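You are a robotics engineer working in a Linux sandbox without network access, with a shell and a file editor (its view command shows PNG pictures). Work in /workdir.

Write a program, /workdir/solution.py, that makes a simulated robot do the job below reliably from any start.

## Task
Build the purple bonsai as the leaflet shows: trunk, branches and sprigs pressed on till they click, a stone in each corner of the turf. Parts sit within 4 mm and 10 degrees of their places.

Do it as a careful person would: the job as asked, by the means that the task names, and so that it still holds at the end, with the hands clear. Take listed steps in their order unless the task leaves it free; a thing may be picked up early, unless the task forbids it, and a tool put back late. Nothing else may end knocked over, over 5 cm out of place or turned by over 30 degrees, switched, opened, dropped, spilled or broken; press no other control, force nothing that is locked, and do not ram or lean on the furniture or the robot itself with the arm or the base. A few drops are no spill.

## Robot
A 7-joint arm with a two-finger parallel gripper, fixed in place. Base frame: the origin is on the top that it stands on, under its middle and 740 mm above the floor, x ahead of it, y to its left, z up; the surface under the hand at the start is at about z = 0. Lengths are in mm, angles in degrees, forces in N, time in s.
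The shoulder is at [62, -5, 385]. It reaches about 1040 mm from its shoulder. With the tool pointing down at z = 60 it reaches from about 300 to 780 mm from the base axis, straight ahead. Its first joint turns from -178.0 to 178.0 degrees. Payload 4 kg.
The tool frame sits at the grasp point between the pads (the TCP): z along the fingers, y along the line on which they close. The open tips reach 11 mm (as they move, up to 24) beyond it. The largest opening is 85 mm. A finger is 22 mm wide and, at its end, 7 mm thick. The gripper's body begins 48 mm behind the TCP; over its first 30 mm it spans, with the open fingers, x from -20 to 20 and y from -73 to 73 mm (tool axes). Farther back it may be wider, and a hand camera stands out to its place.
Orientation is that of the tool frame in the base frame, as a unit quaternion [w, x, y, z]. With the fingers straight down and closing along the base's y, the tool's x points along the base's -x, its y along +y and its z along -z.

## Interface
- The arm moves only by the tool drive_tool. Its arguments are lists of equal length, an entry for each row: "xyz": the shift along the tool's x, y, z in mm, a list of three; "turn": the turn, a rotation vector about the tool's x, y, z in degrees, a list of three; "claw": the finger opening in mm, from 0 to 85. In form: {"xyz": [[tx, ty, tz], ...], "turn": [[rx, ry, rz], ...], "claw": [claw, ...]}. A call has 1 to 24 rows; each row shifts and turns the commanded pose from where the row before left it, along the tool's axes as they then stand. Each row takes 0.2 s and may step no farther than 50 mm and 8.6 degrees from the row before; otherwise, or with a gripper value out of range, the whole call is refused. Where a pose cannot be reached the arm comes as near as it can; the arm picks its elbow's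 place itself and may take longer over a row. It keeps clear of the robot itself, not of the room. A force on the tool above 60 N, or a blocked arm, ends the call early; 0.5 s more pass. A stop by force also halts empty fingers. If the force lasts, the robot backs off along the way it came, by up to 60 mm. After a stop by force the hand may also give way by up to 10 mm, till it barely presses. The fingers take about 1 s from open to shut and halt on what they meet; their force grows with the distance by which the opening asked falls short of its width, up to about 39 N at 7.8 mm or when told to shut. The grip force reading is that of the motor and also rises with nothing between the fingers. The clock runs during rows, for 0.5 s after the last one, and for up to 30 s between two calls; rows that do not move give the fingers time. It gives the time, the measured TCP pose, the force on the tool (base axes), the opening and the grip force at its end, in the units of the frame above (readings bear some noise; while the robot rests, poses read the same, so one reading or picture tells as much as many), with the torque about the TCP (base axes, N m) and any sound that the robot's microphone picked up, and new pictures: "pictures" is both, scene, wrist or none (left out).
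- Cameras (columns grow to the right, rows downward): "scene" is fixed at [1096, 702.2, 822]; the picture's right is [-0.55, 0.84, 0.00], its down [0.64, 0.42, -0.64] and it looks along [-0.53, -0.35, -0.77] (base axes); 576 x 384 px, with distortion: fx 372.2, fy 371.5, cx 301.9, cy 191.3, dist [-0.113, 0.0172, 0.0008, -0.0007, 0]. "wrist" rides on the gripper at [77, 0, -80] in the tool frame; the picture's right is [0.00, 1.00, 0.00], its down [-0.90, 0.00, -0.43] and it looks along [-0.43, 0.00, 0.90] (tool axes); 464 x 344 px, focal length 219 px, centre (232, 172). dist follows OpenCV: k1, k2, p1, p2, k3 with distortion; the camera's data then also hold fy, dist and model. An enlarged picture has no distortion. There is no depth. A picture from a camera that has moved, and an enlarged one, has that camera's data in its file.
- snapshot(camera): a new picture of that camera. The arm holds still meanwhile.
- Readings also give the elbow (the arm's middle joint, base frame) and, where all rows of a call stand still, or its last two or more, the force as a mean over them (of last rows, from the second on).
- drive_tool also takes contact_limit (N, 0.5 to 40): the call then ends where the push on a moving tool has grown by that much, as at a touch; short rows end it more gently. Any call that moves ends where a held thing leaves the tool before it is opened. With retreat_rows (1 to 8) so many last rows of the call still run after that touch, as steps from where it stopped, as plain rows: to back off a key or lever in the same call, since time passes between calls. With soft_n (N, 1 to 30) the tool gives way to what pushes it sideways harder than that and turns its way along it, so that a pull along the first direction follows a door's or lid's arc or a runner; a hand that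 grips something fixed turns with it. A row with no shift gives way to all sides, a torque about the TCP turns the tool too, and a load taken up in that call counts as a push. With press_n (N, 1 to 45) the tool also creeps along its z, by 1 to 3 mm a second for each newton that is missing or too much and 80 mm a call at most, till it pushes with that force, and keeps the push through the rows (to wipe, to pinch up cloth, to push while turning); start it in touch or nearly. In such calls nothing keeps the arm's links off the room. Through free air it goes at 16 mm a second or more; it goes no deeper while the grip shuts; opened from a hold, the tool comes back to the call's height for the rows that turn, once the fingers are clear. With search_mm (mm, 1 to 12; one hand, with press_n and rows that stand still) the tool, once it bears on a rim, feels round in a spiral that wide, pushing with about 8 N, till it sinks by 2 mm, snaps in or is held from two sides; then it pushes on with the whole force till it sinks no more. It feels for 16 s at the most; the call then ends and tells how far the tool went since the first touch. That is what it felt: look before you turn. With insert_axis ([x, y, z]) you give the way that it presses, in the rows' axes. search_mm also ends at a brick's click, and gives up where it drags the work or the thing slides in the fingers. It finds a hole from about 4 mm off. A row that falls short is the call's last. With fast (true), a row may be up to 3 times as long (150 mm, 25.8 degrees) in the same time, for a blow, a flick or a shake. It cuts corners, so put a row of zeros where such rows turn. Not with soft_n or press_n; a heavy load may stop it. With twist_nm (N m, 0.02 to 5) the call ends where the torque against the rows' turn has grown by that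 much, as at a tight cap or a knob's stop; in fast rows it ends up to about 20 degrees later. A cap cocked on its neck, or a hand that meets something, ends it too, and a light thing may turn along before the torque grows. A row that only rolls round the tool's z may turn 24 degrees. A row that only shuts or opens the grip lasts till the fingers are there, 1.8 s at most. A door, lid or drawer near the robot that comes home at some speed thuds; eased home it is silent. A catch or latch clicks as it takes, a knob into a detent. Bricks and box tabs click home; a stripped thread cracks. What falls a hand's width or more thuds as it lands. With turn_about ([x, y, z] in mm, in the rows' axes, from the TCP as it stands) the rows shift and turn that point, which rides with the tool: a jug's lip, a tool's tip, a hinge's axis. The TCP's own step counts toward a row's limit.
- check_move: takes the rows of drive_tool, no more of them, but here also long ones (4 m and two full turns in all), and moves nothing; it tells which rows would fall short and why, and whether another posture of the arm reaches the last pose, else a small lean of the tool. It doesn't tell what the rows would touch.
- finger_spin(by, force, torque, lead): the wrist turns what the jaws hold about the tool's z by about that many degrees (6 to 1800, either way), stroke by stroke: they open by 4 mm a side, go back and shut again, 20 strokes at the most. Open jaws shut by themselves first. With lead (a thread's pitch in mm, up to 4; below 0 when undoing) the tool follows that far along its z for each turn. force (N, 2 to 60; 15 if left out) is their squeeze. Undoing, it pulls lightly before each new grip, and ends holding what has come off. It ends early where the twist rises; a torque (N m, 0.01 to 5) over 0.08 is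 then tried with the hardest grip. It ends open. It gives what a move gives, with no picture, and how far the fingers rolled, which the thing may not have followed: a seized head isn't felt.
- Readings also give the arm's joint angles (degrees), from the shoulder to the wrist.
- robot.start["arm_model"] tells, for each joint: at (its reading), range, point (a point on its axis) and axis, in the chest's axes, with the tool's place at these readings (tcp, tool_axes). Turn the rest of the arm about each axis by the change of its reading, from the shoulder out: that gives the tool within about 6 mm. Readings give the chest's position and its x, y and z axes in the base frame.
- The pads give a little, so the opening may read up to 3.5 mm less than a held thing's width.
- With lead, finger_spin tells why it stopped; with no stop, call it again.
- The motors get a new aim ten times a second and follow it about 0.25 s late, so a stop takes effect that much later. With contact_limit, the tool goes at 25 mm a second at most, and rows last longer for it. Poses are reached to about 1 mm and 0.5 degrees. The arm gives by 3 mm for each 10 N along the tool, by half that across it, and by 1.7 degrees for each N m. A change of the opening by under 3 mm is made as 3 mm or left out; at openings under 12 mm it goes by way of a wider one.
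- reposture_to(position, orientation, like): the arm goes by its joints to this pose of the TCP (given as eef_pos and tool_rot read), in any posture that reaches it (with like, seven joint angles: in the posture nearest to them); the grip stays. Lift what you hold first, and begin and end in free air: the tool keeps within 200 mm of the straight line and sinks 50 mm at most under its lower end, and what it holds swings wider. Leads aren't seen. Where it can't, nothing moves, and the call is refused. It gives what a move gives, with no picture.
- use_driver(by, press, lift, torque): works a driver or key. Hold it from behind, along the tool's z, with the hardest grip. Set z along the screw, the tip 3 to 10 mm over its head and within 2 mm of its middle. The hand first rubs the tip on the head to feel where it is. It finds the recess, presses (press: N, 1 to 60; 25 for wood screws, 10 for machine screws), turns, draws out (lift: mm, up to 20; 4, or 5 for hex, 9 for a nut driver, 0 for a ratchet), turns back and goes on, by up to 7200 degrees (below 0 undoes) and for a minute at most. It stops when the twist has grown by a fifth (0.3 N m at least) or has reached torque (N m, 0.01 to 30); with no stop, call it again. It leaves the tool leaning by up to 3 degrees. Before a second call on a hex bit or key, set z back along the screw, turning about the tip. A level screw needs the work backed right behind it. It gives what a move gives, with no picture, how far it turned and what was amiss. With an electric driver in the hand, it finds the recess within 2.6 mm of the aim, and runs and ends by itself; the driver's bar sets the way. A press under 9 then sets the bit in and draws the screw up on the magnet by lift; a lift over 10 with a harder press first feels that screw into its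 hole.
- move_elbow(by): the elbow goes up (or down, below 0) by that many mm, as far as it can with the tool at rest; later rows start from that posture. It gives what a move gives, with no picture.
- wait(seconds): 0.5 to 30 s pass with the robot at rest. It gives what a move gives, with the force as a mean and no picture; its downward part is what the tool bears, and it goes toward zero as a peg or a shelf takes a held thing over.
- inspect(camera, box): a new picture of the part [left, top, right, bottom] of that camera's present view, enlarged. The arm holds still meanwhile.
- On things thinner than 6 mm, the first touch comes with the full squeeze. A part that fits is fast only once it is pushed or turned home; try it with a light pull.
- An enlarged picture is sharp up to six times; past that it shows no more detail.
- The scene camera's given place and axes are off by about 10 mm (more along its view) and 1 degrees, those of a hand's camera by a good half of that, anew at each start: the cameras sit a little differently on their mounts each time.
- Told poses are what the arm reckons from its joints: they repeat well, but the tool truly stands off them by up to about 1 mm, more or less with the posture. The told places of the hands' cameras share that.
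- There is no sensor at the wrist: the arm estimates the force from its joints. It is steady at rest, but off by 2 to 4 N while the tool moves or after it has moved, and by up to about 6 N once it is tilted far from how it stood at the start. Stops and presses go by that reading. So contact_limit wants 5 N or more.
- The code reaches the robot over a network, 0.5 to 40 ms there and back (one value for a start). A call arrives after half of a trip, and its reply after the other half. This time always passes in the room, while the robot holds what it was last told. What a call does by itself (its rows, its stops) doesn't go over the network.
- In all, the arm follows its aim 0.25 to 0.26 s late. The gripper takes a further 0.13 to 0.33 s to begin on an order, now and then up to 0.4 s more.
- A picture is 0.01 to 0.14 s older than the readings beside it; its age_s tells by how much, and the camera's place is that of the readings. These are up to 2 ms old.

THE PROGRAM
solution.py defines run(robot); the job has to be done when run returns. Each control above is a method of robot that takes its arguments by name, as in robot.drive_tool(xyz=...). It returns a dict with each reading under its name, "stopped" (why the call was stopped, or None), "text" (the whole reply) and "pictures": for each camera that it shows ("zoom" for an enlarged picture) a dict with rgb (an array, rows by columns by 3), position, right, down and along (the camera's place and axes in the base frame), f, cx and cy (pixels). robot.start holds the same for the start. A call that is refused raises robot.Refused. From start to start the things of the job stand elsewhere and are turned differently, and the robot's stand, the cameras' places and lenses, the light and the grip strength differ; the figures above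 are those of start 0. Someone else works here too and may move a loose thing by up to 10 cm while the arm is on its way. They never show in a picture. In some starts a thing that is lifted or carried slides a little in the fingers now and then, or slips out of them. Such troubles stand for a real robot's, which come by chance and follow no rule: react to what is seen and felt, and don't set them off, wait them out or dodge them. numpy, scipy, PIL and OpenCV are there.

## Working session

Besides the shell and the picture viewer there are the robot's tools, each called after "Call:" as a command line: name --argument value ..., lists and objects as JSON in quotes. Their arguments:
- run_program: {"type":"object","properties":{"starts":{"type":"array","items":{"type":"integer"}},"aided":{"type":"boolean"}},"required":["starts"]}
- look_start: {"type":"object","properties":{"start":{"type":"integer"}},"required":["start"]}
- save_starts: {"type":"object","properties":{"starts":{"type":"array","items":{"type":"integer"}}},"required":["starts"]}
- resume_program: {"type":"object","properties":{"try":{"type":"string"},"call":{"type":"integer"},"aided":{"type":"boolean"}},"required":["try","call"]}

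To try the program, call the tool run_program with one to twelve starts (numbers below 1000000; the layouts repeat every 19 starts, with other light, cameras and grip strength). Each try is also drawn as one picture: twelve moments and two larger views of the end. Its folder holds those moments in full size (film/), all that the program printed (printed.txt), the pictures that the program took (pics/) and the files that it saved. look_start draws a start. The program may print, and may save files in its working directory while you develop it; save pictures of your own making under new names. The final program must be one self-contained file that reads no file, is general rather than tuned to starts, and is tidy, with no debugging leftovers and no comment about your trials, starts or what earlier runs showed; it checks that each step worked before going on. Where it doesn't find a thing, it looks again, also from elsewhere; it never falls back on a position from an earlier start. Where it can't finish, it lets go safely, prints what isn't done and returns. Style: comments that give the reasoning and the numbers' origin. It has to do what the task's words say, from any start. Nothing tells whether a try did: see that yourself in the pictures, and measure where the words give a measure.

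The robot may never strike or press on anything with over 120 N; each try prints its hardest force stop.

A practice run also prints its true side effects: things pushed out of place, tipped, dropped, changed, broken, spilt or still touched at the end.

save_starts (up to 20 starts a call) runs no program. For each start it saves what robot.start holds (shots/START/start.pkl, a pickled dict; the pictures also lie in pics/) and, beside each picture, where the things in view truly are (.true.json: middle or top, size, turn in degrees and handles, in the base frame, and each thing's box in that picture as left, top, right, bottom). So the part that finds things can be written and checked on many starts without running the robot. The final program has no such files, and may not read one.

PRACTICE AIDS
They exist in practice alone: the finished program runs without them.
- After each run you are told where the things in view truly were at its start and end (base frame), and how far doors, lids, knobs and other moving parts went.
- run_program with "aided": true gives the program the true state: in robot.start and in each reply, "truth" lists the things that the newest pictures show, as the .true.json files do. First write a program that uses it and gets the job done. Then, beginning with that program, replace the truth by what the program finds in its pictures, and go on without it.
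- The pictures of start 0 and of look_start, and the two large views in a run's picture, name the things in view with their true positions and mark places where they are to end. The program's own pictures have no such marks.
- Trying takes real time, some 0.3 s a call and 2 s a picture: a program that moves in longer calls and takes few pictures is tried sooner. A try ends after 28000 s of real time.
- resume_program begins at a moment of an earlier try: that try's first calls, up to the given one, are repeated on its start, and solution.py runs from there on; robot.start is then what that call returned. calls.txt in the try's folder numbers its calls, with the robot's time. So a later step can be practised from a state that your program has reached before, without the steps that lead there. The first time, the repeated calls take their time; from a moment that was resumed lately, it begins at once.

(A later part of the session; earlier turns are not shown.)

```bash
cd /workdir && cat src/40_parts.py | sed -n 1,290p
```

```text
PIN_LENGTH, PEG_LENGTH = 11.5, 13.0
ALL_ROUND = np.arange(0, 360, 15.0)


def drum_balls(x, y, low, high, radius):
    """Balls (x, y, z, radius) that fill an upright cylinder, for collision checks."""
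    r = min(radius, (high - low) / 2, max(0.42 * radius, 4.0))
    levels = np.linspace(low + r, high - r, int((high - low - 2 * r) / r) + 2)
    count = int(np.ceil(2 * np.pi * (radius - r) / r)) if radius - r > 2 else 0
    if count == 0:
        return np.array([[x, y, z, radius] for z in np.clip(levels, low + radius / 2, high - radius / 2)])
    middles = np.vstack([ring([x, y, z], radius - r, count) for z in levels] + [[x, y, low + r], [x, y, high - r]])
    return np.column_stack([middles, np.full(len(middles), r)])


def chain_balls(chain, spacing=4.0):
    chain = np.asarray(chain, float)
    along = np.r_[0, np.cumsum(norm(np.diff(chain[:, :3], axis=0)))]
    at = np.linspace(0, along[-1], int(along[-1] / spacing) + 2)
    return np.column_stack([np.interp(at, along, column) for column in chain.T])


def loop_balls(corners, radius, spacing):
    return chain_balls([(*corner, radius) for corner in (*corners, corners[0])], spacing)


def placed_balls(T, balls):
    return np.column_stack([apply(T, balls[:, :3]), balls[:, 3]])


def grips_on(middle, axis, width, cost, depths=(6, 13)):
    """Ways to pinch a cylinder: the closing line turned round its axis, the fingers leant about that line (at 0
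    they point against the axis), their tips so deep past the middle. A slanting pad reaches deeper with its corner,
    so its tip may stay short. Rows of (tool pose, width, cost)."""
    axis = unit(axis)
    first = frame_zy(-axis, EY if abs(axis[1]) < 0.9 else EX)
    grips = []
    for lean in np.arange(-120, 121, 15.0):  # no hand gets at a part's place from below
        across, along = abs(np.sin(np.radians(lean))), abs(np.cos(np.radians(lean)))
        for depth in depths:
            least = depth == min(depths)
            depth -= 9 * along * least * (across > 0.6)
            grips += [(pose(middle, rot(axis * turn) @ first @ rot([0, lean, 0])) @ pose([0, 0, depth - tip_depth(width)]),
                       width, cost + 0.4 * least) for turn in ALL_ROUND]
    return grips


def presses_on(top, width, turns, leans):
    """Ways to set the fingertips' lowest edge on a level face, with what stands on it (so wide) between them."""
    return [(pose(top, rot(turn * UP) @ rot(180 * EX) @ rot(lean * EY)) @ pose([11 * np.sign(lean), 0, -tip_depth(width)]),
             width, abs(lean) / 15) for turn in turns for lean in leans]


def columns(rows):
    return dict(zip(("tool", "width", "cost"), map(np.array, zip(*rows))))


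class Kind:
    """A sort of part: its look, its bulk, and how to hold it. The `firm` grips serve to put it in its place, the
    `presses` to push it home from above. The `holds` (x, y, z, radius) are where it can be pinched anyhow, to lay
    it down another way."""

    def __init__(self, name, shape, balls, firm=(), holds=(), presses=(), spare=12, pins=(), core=None, collars=()):
        self.name, self.shape, self.balls, self.spare, self.pins = name, shape, np.vstack(balls), spare, pins
        self.firm, self.presses, self.holds = columns(firm), columns(presses), np.array(holds, float)
        self.core, self.collars = core, dict(collars)
        self.middle = (self.balls[:, :3].min(0) + self.balls[:, :3].max(0)) / 2
        self.reach = np.max(norm(self.balls[:, :3] - self.middle) + self.balls[:, 3])

    @cached_property
    def grips(self):
        return self.pinches(*self.firm.values())

    def pinches(self, tools, widths, costs):
        """Those grips that really pinch the part, and whose hand clears it when coming in `spare` mm wider."""
        # Limbs are bent and knotty: the pads meet whatever stands out most between them.
        x, y, z = apply(inv(tools), self.balls[:, :3]).transpose(2, 0, 1)
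        tip = tip_depth(widths)[:, None]
        aside = np.hypot(np.maximum(np.abs(x) - 11, 0), np.maximum(np.abs(z - tip + 19) - 19, 0))
        between_pads = (aside < self.balls[:, 3]) & (np.abs(y) < widths[:, None] / 2 + 8)
        bulge = np.sqrt(np.maximum(self.balls[:, 3] ** 2 - aside ** 2, 0))
        high, low = np.where(between_pads, y + bulge, -99).max(1), np.where(between_pads, y - bulge, 99).min(1)
        knotty = high - low - widths
        tools = tools @ pose(np.outer((high + low) / 2 * (knotty > 1), EY))
        free = knotty < (9 if self is STONE else 6)
        widths = widths + 3 * np.ceil(np.maximum(knotty - 1, 0) / 3)
        for width in np.unique(widths[free]):
            rows = free & (widths == width)
            gaps = [gap_to_balls(tools[rows], width, self.balls, slice(2, None), most=5) + 1]
            gaps += [gap_to_balls(tools[rows] @ pose([0, 0, -back]), width + self.spare, self.balls, most=5)
                     for back in (0, 15, 30, 50)]
            free[rows] = np.min(gaps, 0) > 2.5
        return dict(tool=tools[free], width=widths[free], cost=(costs + 0.2 * np.maximum(knotty, 0))[free])

    @cached_property
    def rests(self):
        """The poses in which it lies on a level top at z = 0, its middle over the origin. They are the faces of its
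        hull that have the centre of mass well inside. A sprig lies on its crown's side."""
        if self is STONE:
            return np.eye(4)[None]
        if self is SPRIG:
            return pose([-30, 0, 21.5], rot(90 * EY) @ axis_turns(UP, np.array([0, 35, 145, 180, 215, 325])))
        corners = np.vstack([corners for _, corners in self.shape.pieces(np.array([1e4, 0, 0]))])
        centre = np.average(self.balls[:, :3], 0, self.balls[:, 3] ** 2)
        faces_down = []
        for plane in ConvexHull(corners).equations:
            T = pose(axes=frame_zy(-plane[:3], unit([0.31, 0.83, 0.47])).T)
            points = apply(T, corners - centre)
            feet = points[points[:, 2] < points[:, 2].min() + 0.5, :2]
            inside = -ConvexHull(feet, qhull_options="QJ").equations[:, 2].max() if len(feet) > 3 else 0
            if inside > 7 and -points[:, 2].min() < 42:  # with less it rolls off the socket's round edge
                faces_down.append((inside, shifted(T, np.r_[-apply(T, self.middle)[:2], -apply(T, corners)[:, 2].min()])))
        rests = []
        for _, T in sorted(faces_down, key=lambda face: -face[0]):
            if all(angle_between(T[2, :3], other[2, :3]) > 20 for other in rests):
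                rests.append(T)
        return np.array(rests)

    def on_table(self, axes):
        """The pose with these axes in which it touches a level top at z = 0, its middle over the origin."""
        balls = placed_balls(pose(axes=axes), self.balls)
        return pose(-np.r_[(axes @ self.middle)[:2], np.min(balls[:, 2] - balls[:, 3])], axes)

    @cached_property
    def on_edge(self):
        """A branch that lies upside down is 130 degrees from lying on its side, more than the hand can turn it over
        a table. Let go in these poses, on the end of a side twig, it tips the rest of the way by itself."""
        ups = np.vstack([heading(np.array([-105, 105]), elevation) for elevation in (0, 15, 30)])
        return np.array([self.on_table(frame_zy(up, EX).T) for up in ups])

    @cached_property
    def propped(self):
        """On a bare top a branch rolls over. With its main limb on a board's edge it stands on its socket, leaning by
        under 10 degrees. This is that pose, with the origin under the point that bears on the board."""
        for lean in np.arange(0, 15, 0.25):
            T = nudged(np.eye(4), [0, 0, 0, 0, lean, 0], 10.4 * EX)
            x, y, z, radius = min(placed_balls(T, chain_balls(self.shape.limbs[0])), key=lambda ball: ball[2] - ball[3])
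            if z - radius < BOARD_TOP:
                return shifted(T, [-x, -y, 0])


def twig_solids(x, y, z):
    """A twig's end: a black cup with its top at z, and the green pin on it."""
    return [("green", drum(x, y, z, z + PIN_LENGTH, 2.35, count=16)), ("black", drum(x, y, z - 7.8, z, 4.35, 5.75, 16))]


def twig_balls(x, y, z):
    return np.vstack([chain_balls([(x, y, z, 2.4), (x, y, z + PIN_LENGTH - 2, 2.4)], 3), [x, y, z - 3.5, 6]])


def limb_holds(limbs):
    return [(*ball[:3], round(ball[3])) for limb in limbs for ball in chain_balls(limb, 9)[1:] if ball[3] > 3]


def branch_kind(name, colour, limbs, pins):
    """Held by its socket, a branch takes the press straight along the peg. Held by its main limb, it can only be set
    on the peg, and best with the socket near by and on the hand camera's side."""
    solids = [(colour, drum(0, 0, 0, 10.2, 10.37)), ("black", drum(0, 0, 10.2, 25, 10.15))]
    balls = [drum_balls(0, 0, 0, 25, 10.3)] + [chain_balls(limb) for limb in limbs] + [twig_balls(*pin) for pin in pins]
    holds = limb_holds(limbs) + [(0, 0, z, 10.5) for z in (6, 10, 14, 18)] + [(x, y, z - 3, 5.5) for x, y, z in pins]
    firm = grips_on([0, 0, 15], UP, 21, 0)
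    for before, ball, after in zip(*(np.array(limbs[0])[k:] for k in range(3))):
        if 15 < ball[0] < 62:
            firm += [(tool, width, cost + 2.0 * (tool[0, 0] > 0))
                     for tool, width, cost in grips_on(ball[:3], (after - before)[:3], 12, 2.5 + ball[0] / 30, (8,))]
    return Kind(name, Shape(solids + [s for pin in pins for s in twig_solids(*pin)], limbs), balls, firm, holds,
                presses_on([2, 0, 25], 13, (0, 180), np.arange(-18, 19, 3)), pins=pins, collars={colour: (0, 0, 5)})


# The tops of the trunk's collars, with the heading of the branch that goes on each; and its own pin.
STUBS = {"red": ((-40, 0, 62), 180), "yellow": ((42, 0, 82), 0), "blue": ((-2, 42, 102), 90)}
TRUNK_TIP = (0, -12, 166)


def trunk_kind():
    """It is held by its upper stem, as the planter's rim leaves no room at its foot. Held by a collar, it can only
    be set on its peg: a push so far off the axis would jam it."""
    solids = [("black", drum(0, 0, 0, 39, 15.5))] + twig_solids(*TRUNK_TIP)
    balls = [drum_balls(0, 0, 0, 39, 15.5), twig_balls(*TRUNK_TIP)] + [chain_balls(limb) for limb in TRUNK_LIMBS]
    holds = limb_holds(TRUNK_LIMBS) + [(0, 0, z, 15.5) for z in (8, 16, 24, 32)] + [(*(TRUNK_TIP - 3 * UP), 5.5)]
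    stem = np.array(TRUNK_LIMBS[0])
    firm = [grip for k in (7, 10, 11) for grip in grips_on(stem[k, :3], stem[k + 1, :3] - stem[k - 1, :3], round(2 * stem[k, 3]), 0)]
    for colour, ((x, y, z), _) in STUBS.items():
        solids += [(colour, drum(x, y, z - 7.9, z, 10.45)), ("black", drum(x, y, z - 12.9, z - 7.9, 7.5, 10.05)),
                   ("hidden", block((x - 4.3, x + 4.3), (y - 4.3, y + 4.3), (z, z + PEG_LENGTH)))]  # mirrors its surroundings
        balls += [drum_balls(x, y, z - 10, z, 10.45), drum_balls(x, y, z, z + PEG_LENGTH, 5)]
        holds += 2 * [(x, y, z - 4, 10.5)] + [(x, y, z + 6, 4.5)]
        firm += grips_on([x, y, z - 4], UP, 21, 2.5, depths=(7, 12))
    return Kind("trunk", Shape(solids, TRUNK_LIMBS), balls, firm, holds, presses_on(TRUNK_TIP, 5, ALL_ROUND, (-15, 0, 15)),
                pins=[TRUNK_TIP], collars={colour: top - 4 * UP for colour, (top, _) in STUBS.items()})


CROWN = np.array([0, 0, 43.0])  # the middle of a sprig's crown, which is 42 mm thick and 36 mm long


def sprig_shape(squeeze=1.0, bush=1.0):
    """The smooth stem is what can be measured; the ragged crown only hides it. A grip flattens the stem too (along y)."""
    crown = [ring(CROWN + bush * z * UP, bush * radius, 16) for z, radius in ((-22, 12), (-15, 22), (0, 26), (15, 21), (22, 9))]
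    return Shape([("lilac", drum(0, 0, 0, 22, 5.9) * [1, squeeze, 1]), ("hidden", drum(0, 0, 21, 28, 6.5, count=12)),
                  ("leaves", np.vstack(crown))])


def sprig_kind():
    # Only a stem that leans toward the hand camera is seen past the crown.
    firm = [(tool, width, cost + 2.0 * np.clip(1 + tool[2, 0] / 0.4, 0, 1) + 1.0 * (tool[2, 2] > 0.1))
            for tool, width, cost in grips_on(CROWN, UP, 42, 0, depths=(8, 14))]
    return Kind("sprig", sprig_shape(), [drum_balls(0, 0, 24, 60, 21.5), drum_balls(0, 0, 0, 26, 6)], firm,
                [(0, 0, 35, 21), (*CROWN, 21), (0, 0, 51, 21), (0, 0, 8, 6)],
                presses_on([0, 0, 60], 0, ALL_ROUND, (-40, -20, 0, 20, 40)), spare=14)


def stone_kind():
    balls = [[x, y, 10, 10] for x in (-7, 0, 7) for y in (-3.3, 3.3)]
    # From above, as tilted pads would roll it. Across, it is widest 14 mm up, so the fingertips may stay above its
    # middle and clear the rim in a corner of the turf. Along, it is widest in the middle and squirts out of such a grip.
    firm = [(pose([0, 0, 10], rot(turn * UP) @ rot(180 * EX) @ rot(lean * EY)) @ pose([0, 0, depth - abs(lean) / 15 - tip_depth(width)]),
             width, cost + abs(lean) / 30)
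            for turns, width, depth, cost in (((0, 180), 27, 2, 0), ((0, 180), 27, -1, 4), ((90, 270), 35, 3.5, 1))
            for turn in turns for lean in (-30, -15, 0, 15, 30)]
    return Kind("stone", Shape([("stone", STONE_CORNERS)]), [balls], firm, [(0, 0, 10, 13.5)], spare=9)


def rounded(a, b, radius, z):
    """The outline of a level rectangle with half sides a and b and round corners."""
    return np.vstack([[sx * (a - radius), sy * (b - radius), z] + radius * heading(np.arange(0, 91, 15.0) + 90 * quarter)
                      for quarter, (sx, sy) in enumerate([(1, 1), (-1, 1), (-1, -1), (1, -1)])])


# The planter's origin is the middle of its foot; its label faces -y, and the peg stands 10 mm left of the middle.
TURF, RIM = 56.0, 73.7
TRUNK_SEAT = pose([-10, 0, 64.6])
STONE_PLACES = [pose([x, y, TURF]) for x in (-74, 74) for y in (-34, 34)]


def planter_kind():
    lip = np.vstack([rounded(113, 68.1, 12.6, RIM), rounded(114.7, 69.8, 14.3, RIM - 1.7), rounded(114.7, 69.8, 14.3, 58.4)])
    pot = np.vstack([rounded(108, 63, 14, 58.4), rounded(100, 55, 14, 0)])
    shape = Shape([("white", lip), ("hidden", pot), ("grey", drum(-10, 0, 64.4, 64.6, 19.2))])
    walls = [loop_balls(rounded(110.4, 65.4, 10, RIM - 4.5), 4.6, 5), loop_balls(rounded(108.5, 63.5, 10, 60), 6.3, 8)]
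    return Kind("planter", shape, walls + [drum_balls(-10, 0, 52, 64.6, 19.2), drum_balls(-10, 0, 64, 82, 7.5)],
                core=block((-108, 108), (-63, 63), (0, TURF - 1)))


def board_kind(name, a, b, pegs, radius):
    """A board 14 mm thick with half sides a and b, and pegs 13 mm high. Its edges are faint, hence 2 mm more bulk."""
    core = block((-a, a), (-b, b), (0, BOARD_TOP))
    balls = [loop_balls(block((5 - a, a - 5), (5 - b, b - 5), [7])[[0, 1, 3, 2]], 7, 6)]
    balls += [[[x, y, z, radius] for z in (17, 23)] for x, y in pegs]
    return Kind(name, Shape([]), balls, pins=[(x, y, BOARD_TOP + 4) for x, y in pegs], core=core)


BOARD_TOP = 14.0
BOARDS = [board_kind("sprig board", 100, 135, block((-75, 0, 75), (-112.5, -37.5, 37.5, 112.5), [0])[:, :2], 4),
          board_kind("branch board", 115, 150, [(-76, 85), (65, 75), (30, -6), (-33, -121)], 8)]


PLANTER, STONE, TRUNK, SPRIG = planter_kind(), stone_kind(), trunk_kind(), sprig_kind()
BRANCHES = {
    "red": branch_kind("long branch", "red", LONG_LIMBS, [(100, 0, 44), (57, 34, 56), (52, -34, 62)]),
    "yellow": branch_kind("short branch", "yellow", SHORT_LIMBS, [(84, 0, 42), (40, -34, 54), (42, 34, 60)]),
    "blue": branch_kind("forked branch", "blue", FORKED_LIMBS, [(72, 0, 44), (26, 31, 58), (30, -31, 62)])}


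class Part(Body):
    def __init__(self, kind, at, play=(4, 4, 4, 6, 6, 6)):
        super().__init__(kind.shape, at, play, pivot=kind.middle)
        self.kind, self.views = kind, []
        self.tried, self.failures = [], 0  # the grips that have failed on it, and how often it has as a whole

    @property
    def on_peg(self):
        """Whether it stands upright on a board."""
        return self.kind is not STONE and self.pose[2, 2] > 0.99 and abs(self.pose[2, 3] - BOARD_TOP) < 5

    @property
    def middle(self):
        return apply(self.pose, self.kind.middle)

    def is_at(self, other):
        """Whether two finds of a kind must be one and the same thing. A sprig's stem may have been mistaken."""
        heart = CROWN if self.kind is SPRIG else self.kind.middle
        return norm(apply(self.pose - other.pose, heart)) < 25

    @property
    def balls(self):
        return placed_balls(self.pose, self.kind.balls)
```

```bash
cd /workdir && cat > exp/x_pull.py <<'EOF'
import numpy as np
from scipy.spatial.transform import Rotation
def run(robot):
    r = robot.start
    def show(tag, r): print(tag, np.round(r["eef_pos"],1), np.round(r["ft_force"],1), np.round(r["moment"],2), r["grip_width"], r["stopped"] if "stopped" in r else None, [l for l in r.get("text","").splitlines() if l.startswith("heard")])
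    show("start", r)
    w,x,y,z = r["tool_rot"]; R = Rotation.from_quat([x,y,z,w]).as_matrix(); up = R[2]
    show("wait", robot.wait(seconds=0.5))
    def lift(h, claw=0, n=1, **k):
        r = robot.drive_tool(xyz=[(h/n*up).tolist()]*n+[[0,0,0]], turn=[[0,0,0]]*(n+1), claw=[claw]*(n+1), **k); show("lift %s" % h, r); return r
    for k in range(5):
        lift(1.5); show("  wait", robot.wait(seconds=0.5))
    robot.snapshot(camera="scene")
    for k in range(5):
        lift(-1.5)
    show("  wait", robot.wait(seconds=0.5))
    lift(5, n=2); show("  wait", robot.wait(seconds=0.5))
    lift(-5, n=2); show("  wait", robot.wait(seconds=0.5))
    lift(14, n=10, contact_limit=5); show("  wait", robot.wait(seconds=0.5))
    r = robot.drive_tool(xyz=[[0,0,0]], turn=[[0,0,0]], claw=[50]); show("open", r)
    lift(10, claw=50, n=2); show("  wait", robot.wait(seconds=0.5))
    lift(-5, claw=50, n=2); show("  wait", robot.wait(seconds=0.5))
EOF
cp exp/x_pull.py solution.py
```

```text
(no output)
```

Call:
resume_program --try "046_start106" --call 1090

```text
start 106: the program ran to its end; ended at 1965 s after 29 calls; force stops 0; side effects: tree short on the floor; picture: runs/047_start106/film.png
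truly, at the start (base frame, mm): tree planter middle [489.0, 189.0, 41.0], turned -126.0 degrees; marble stone middle [685.0, 443.0, 10.0], turned -83.0 degrees; marble stone middle [313.0, 252.0, 10.0], turned 64.0 degrees; marble stone middle [567.0, 389.0, 10.0], turned -75.0 degrees; marble stone middle [343.0, 467.0, 10.0], turned -126.0 degrees; wrapped trunk middle [909.0, 98.0, 34.0], turned -39.0 degrees; long branch middle [779.0, 247.0, 50.0], turned -177.0 degrees; short branch middle [821.0, 386.0, 33.0], turned -98.0 degrees; forked branch middle [715.0, 130.0, 33.0], turned -42.0 degrees; round sprig middle [-49.0, 246.0, 21.0], turned -159.0 degrees; round sprig middle [325.0, 329.0, 21.0], turned 5.0 degrees; round sprig middle [0.0, 395.0, 21.0], turned -178.0 degrees; round sprig middle [514.0, 461.0, 21.0], turned -77.0 degrees; round sprig middle [167.0, 268.0, 35.0], turned 82.0 degrees; round sprig middle [327.0, 134.0, 21.0], turned -5.0 degrees; round sprig middle [70.0, 423.0, 21.0], turned -33.0 degrees
truly, at the end (base frame, mm): tree planter middle [489.0, 189.0, 41.0], turned -126.0 degrees; marble stone middle [506.0, 268.0, 66.0], turned -125.0 degrees; marble stone middle [560.0, 228.0, 66.0], turned -125.0 degrees; wrapped trunk middle [508.0, 186.0, 153.0], turned -129.0 degrees; long branch middle [550.0, 266.0, 163.0], turned -129.0 degrees; short branch middle [701.0, 755.0, -719.0], turned 31.0 degrees; forked branch middle [557.0, 153.0, 203.0], turned -126.0 degrees; round sprig middle [-49.0, 246.0, 21.0], turned -159.0 degrees; round sprig middle [583.0, 306.0, 202.0], turned 96.0 degrees; round sprig middle [609.0, 309.0, 21.0], turned -121.0 degrees; round sprig middle [533.0, 73.0, 21.0], turned -168.0 degrees; round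 sprig middle [588.0, 131.0, 240.0], turned 166.0 degrees; round sprig middle [72.0, 423.0, 21.0], turned -33.0 degrees; round sprig middle [486.0, 204.0, 260.0], turned 51.0 degrees; round sprig middle [276.0, 376.0, 30.0], turned 115.0 degrees; round sprig middle [536.0, 130.0, 260.0], turned -103.0 degrees
start [520.6 299.  226.5] [-4.3  1.5  0.9] [ 0.06 -0.03  0.31] 43.5 None []
wait [520.6 299.  226.5] [-4.3  1.7  0.9] [ 0.05 -0.04  0.29] 43.5 None []
lift 1.5 [520.6 298.8 226.7] [-4.4  2.5 -0.7] [0.1  0.01 0.26] 43.5 None []
  wait [520.4 298.6 226.6] [-3.4  0.7 -0.6] [-0.04  0.08  0.2 ] 43.5 None []
lift 1.5 [520.4 298.4 228.3] [-2.6  0.7 -2.5] [-0.01 -0.23  0.18] 43.5 None []
  wait [520.3 298.4 228.1] [-2.6  0.7 -2.5] [-0.02 -0.21  0.17] 43.5 None []
lift 1.5 [520.4 298.3 229.7] [-3.   0.7 -1.4] [ 0.02 -0.11  0.14] 43.5 None []
  wait [520.4 298.3 229.6] [-3.   0.8 -1.4] [ 0.01 -0.11  0.13] 43.5 None []
lift 1.5 [520.5 298.5 231.5] [-3.8 -0.5 -4.6] [ 0.17 -0.61  0.24] 43.5 None []
  wait [520.5 298.5 231.5] [-3.7 -0.4 -4.5] [ 0.16 -0.6   0.22] 43.5 None []
lift 1.5 [520.3 298.4 232.8] [-3.   0.2 -4.4] [ 0.11 -0.63  0.09] 43.5 None []
  wait [520.3 298.4 232.8] [-2.9  0.2 -4.4] [ 0.1  -0.62  0.1 ] 43.5 None []
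lift -1.5 [520.4 298.5 231.5] [-3.1 -0.1 -3.4] [ 0.12 -0.42  0.24] 43.5 None []
lift -1.5 [520.3 298.5 230.3] [-4.1 -0.9 -3. ] [ 0.01 -0.48  0.32] 43.5 None []
lift -1.5 [520.6 298.4 228.8] [-3.4 -0.5 -2.7] [ 0.   -0.44  0.27] 43.5 None []
lift -1.5 [520.3 298.4 227.1] [-1.8  1.2 -2.5] [-0.02 -0.36  0.13] 43.5 None []
lift -1.5 [520.3 298.7 226.3] [-3.5  1.  -0.1] [ 0.02 -0.4   0.15] 43.5 None []
  wait [520.3 298.7 226.3] [-3.7  1.  -0.2] [ 0.03 -0.43  0.16] 43.5 None []
lift 5 [520.2 298.3 229.9] [-2.9  2.  -4.4] [-0.07 -0.54 -0.03] 43.5 None []
  wait [520.2 298.4 229.8] [-3.   2.1 -4.3] [-0.07 -0.53 -0.05] 43.5 None []
lift -5 [520.2 298.4 226.3] [-4.1  2.  -1.1] [ 0.11 -0.44  0.02] 43.5 None []
  wait [520.2 298.4 226.3] [-4.1  1.9 -1. ] [ 0.13 -0.44  0.03] 43.5 None []
lift 14 [521.1 298.3 239.7] [-2.6  0.2 -2.8] [-0.03 -0.22  0.12] 43.5 None []
  wait [521.1 298.3 239.4] [-2.5  0.2 -2.7] [-0.03 -0.21  0.11] 43.5 None []
open [521.1 298.4 239.4] [-2.5  0.3 -2.6] [-0.02 -0.23  0.11] 50.4 None []
lift 10 [520.9 298.3 249.1] [-2.5 -0.8 -2.3] [ 0.06 -0.24  0.29] 50.4 None ['heard: thud']
  wait [521.1 298.5 249.7] [-3.6  0.7 -2.2] [ 0.   -0.18  0.18] 50.0 None []
lift -5 [520.9 298.2 244.2] [-2.5  1.1  0.7] [-0.17  0.19  0.27] 50.0 None []
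  wait [520.9 298.2 244.5] [-2.7  1.3  0.8] [-0.18  0.22  0.24] 50.0 None []
```

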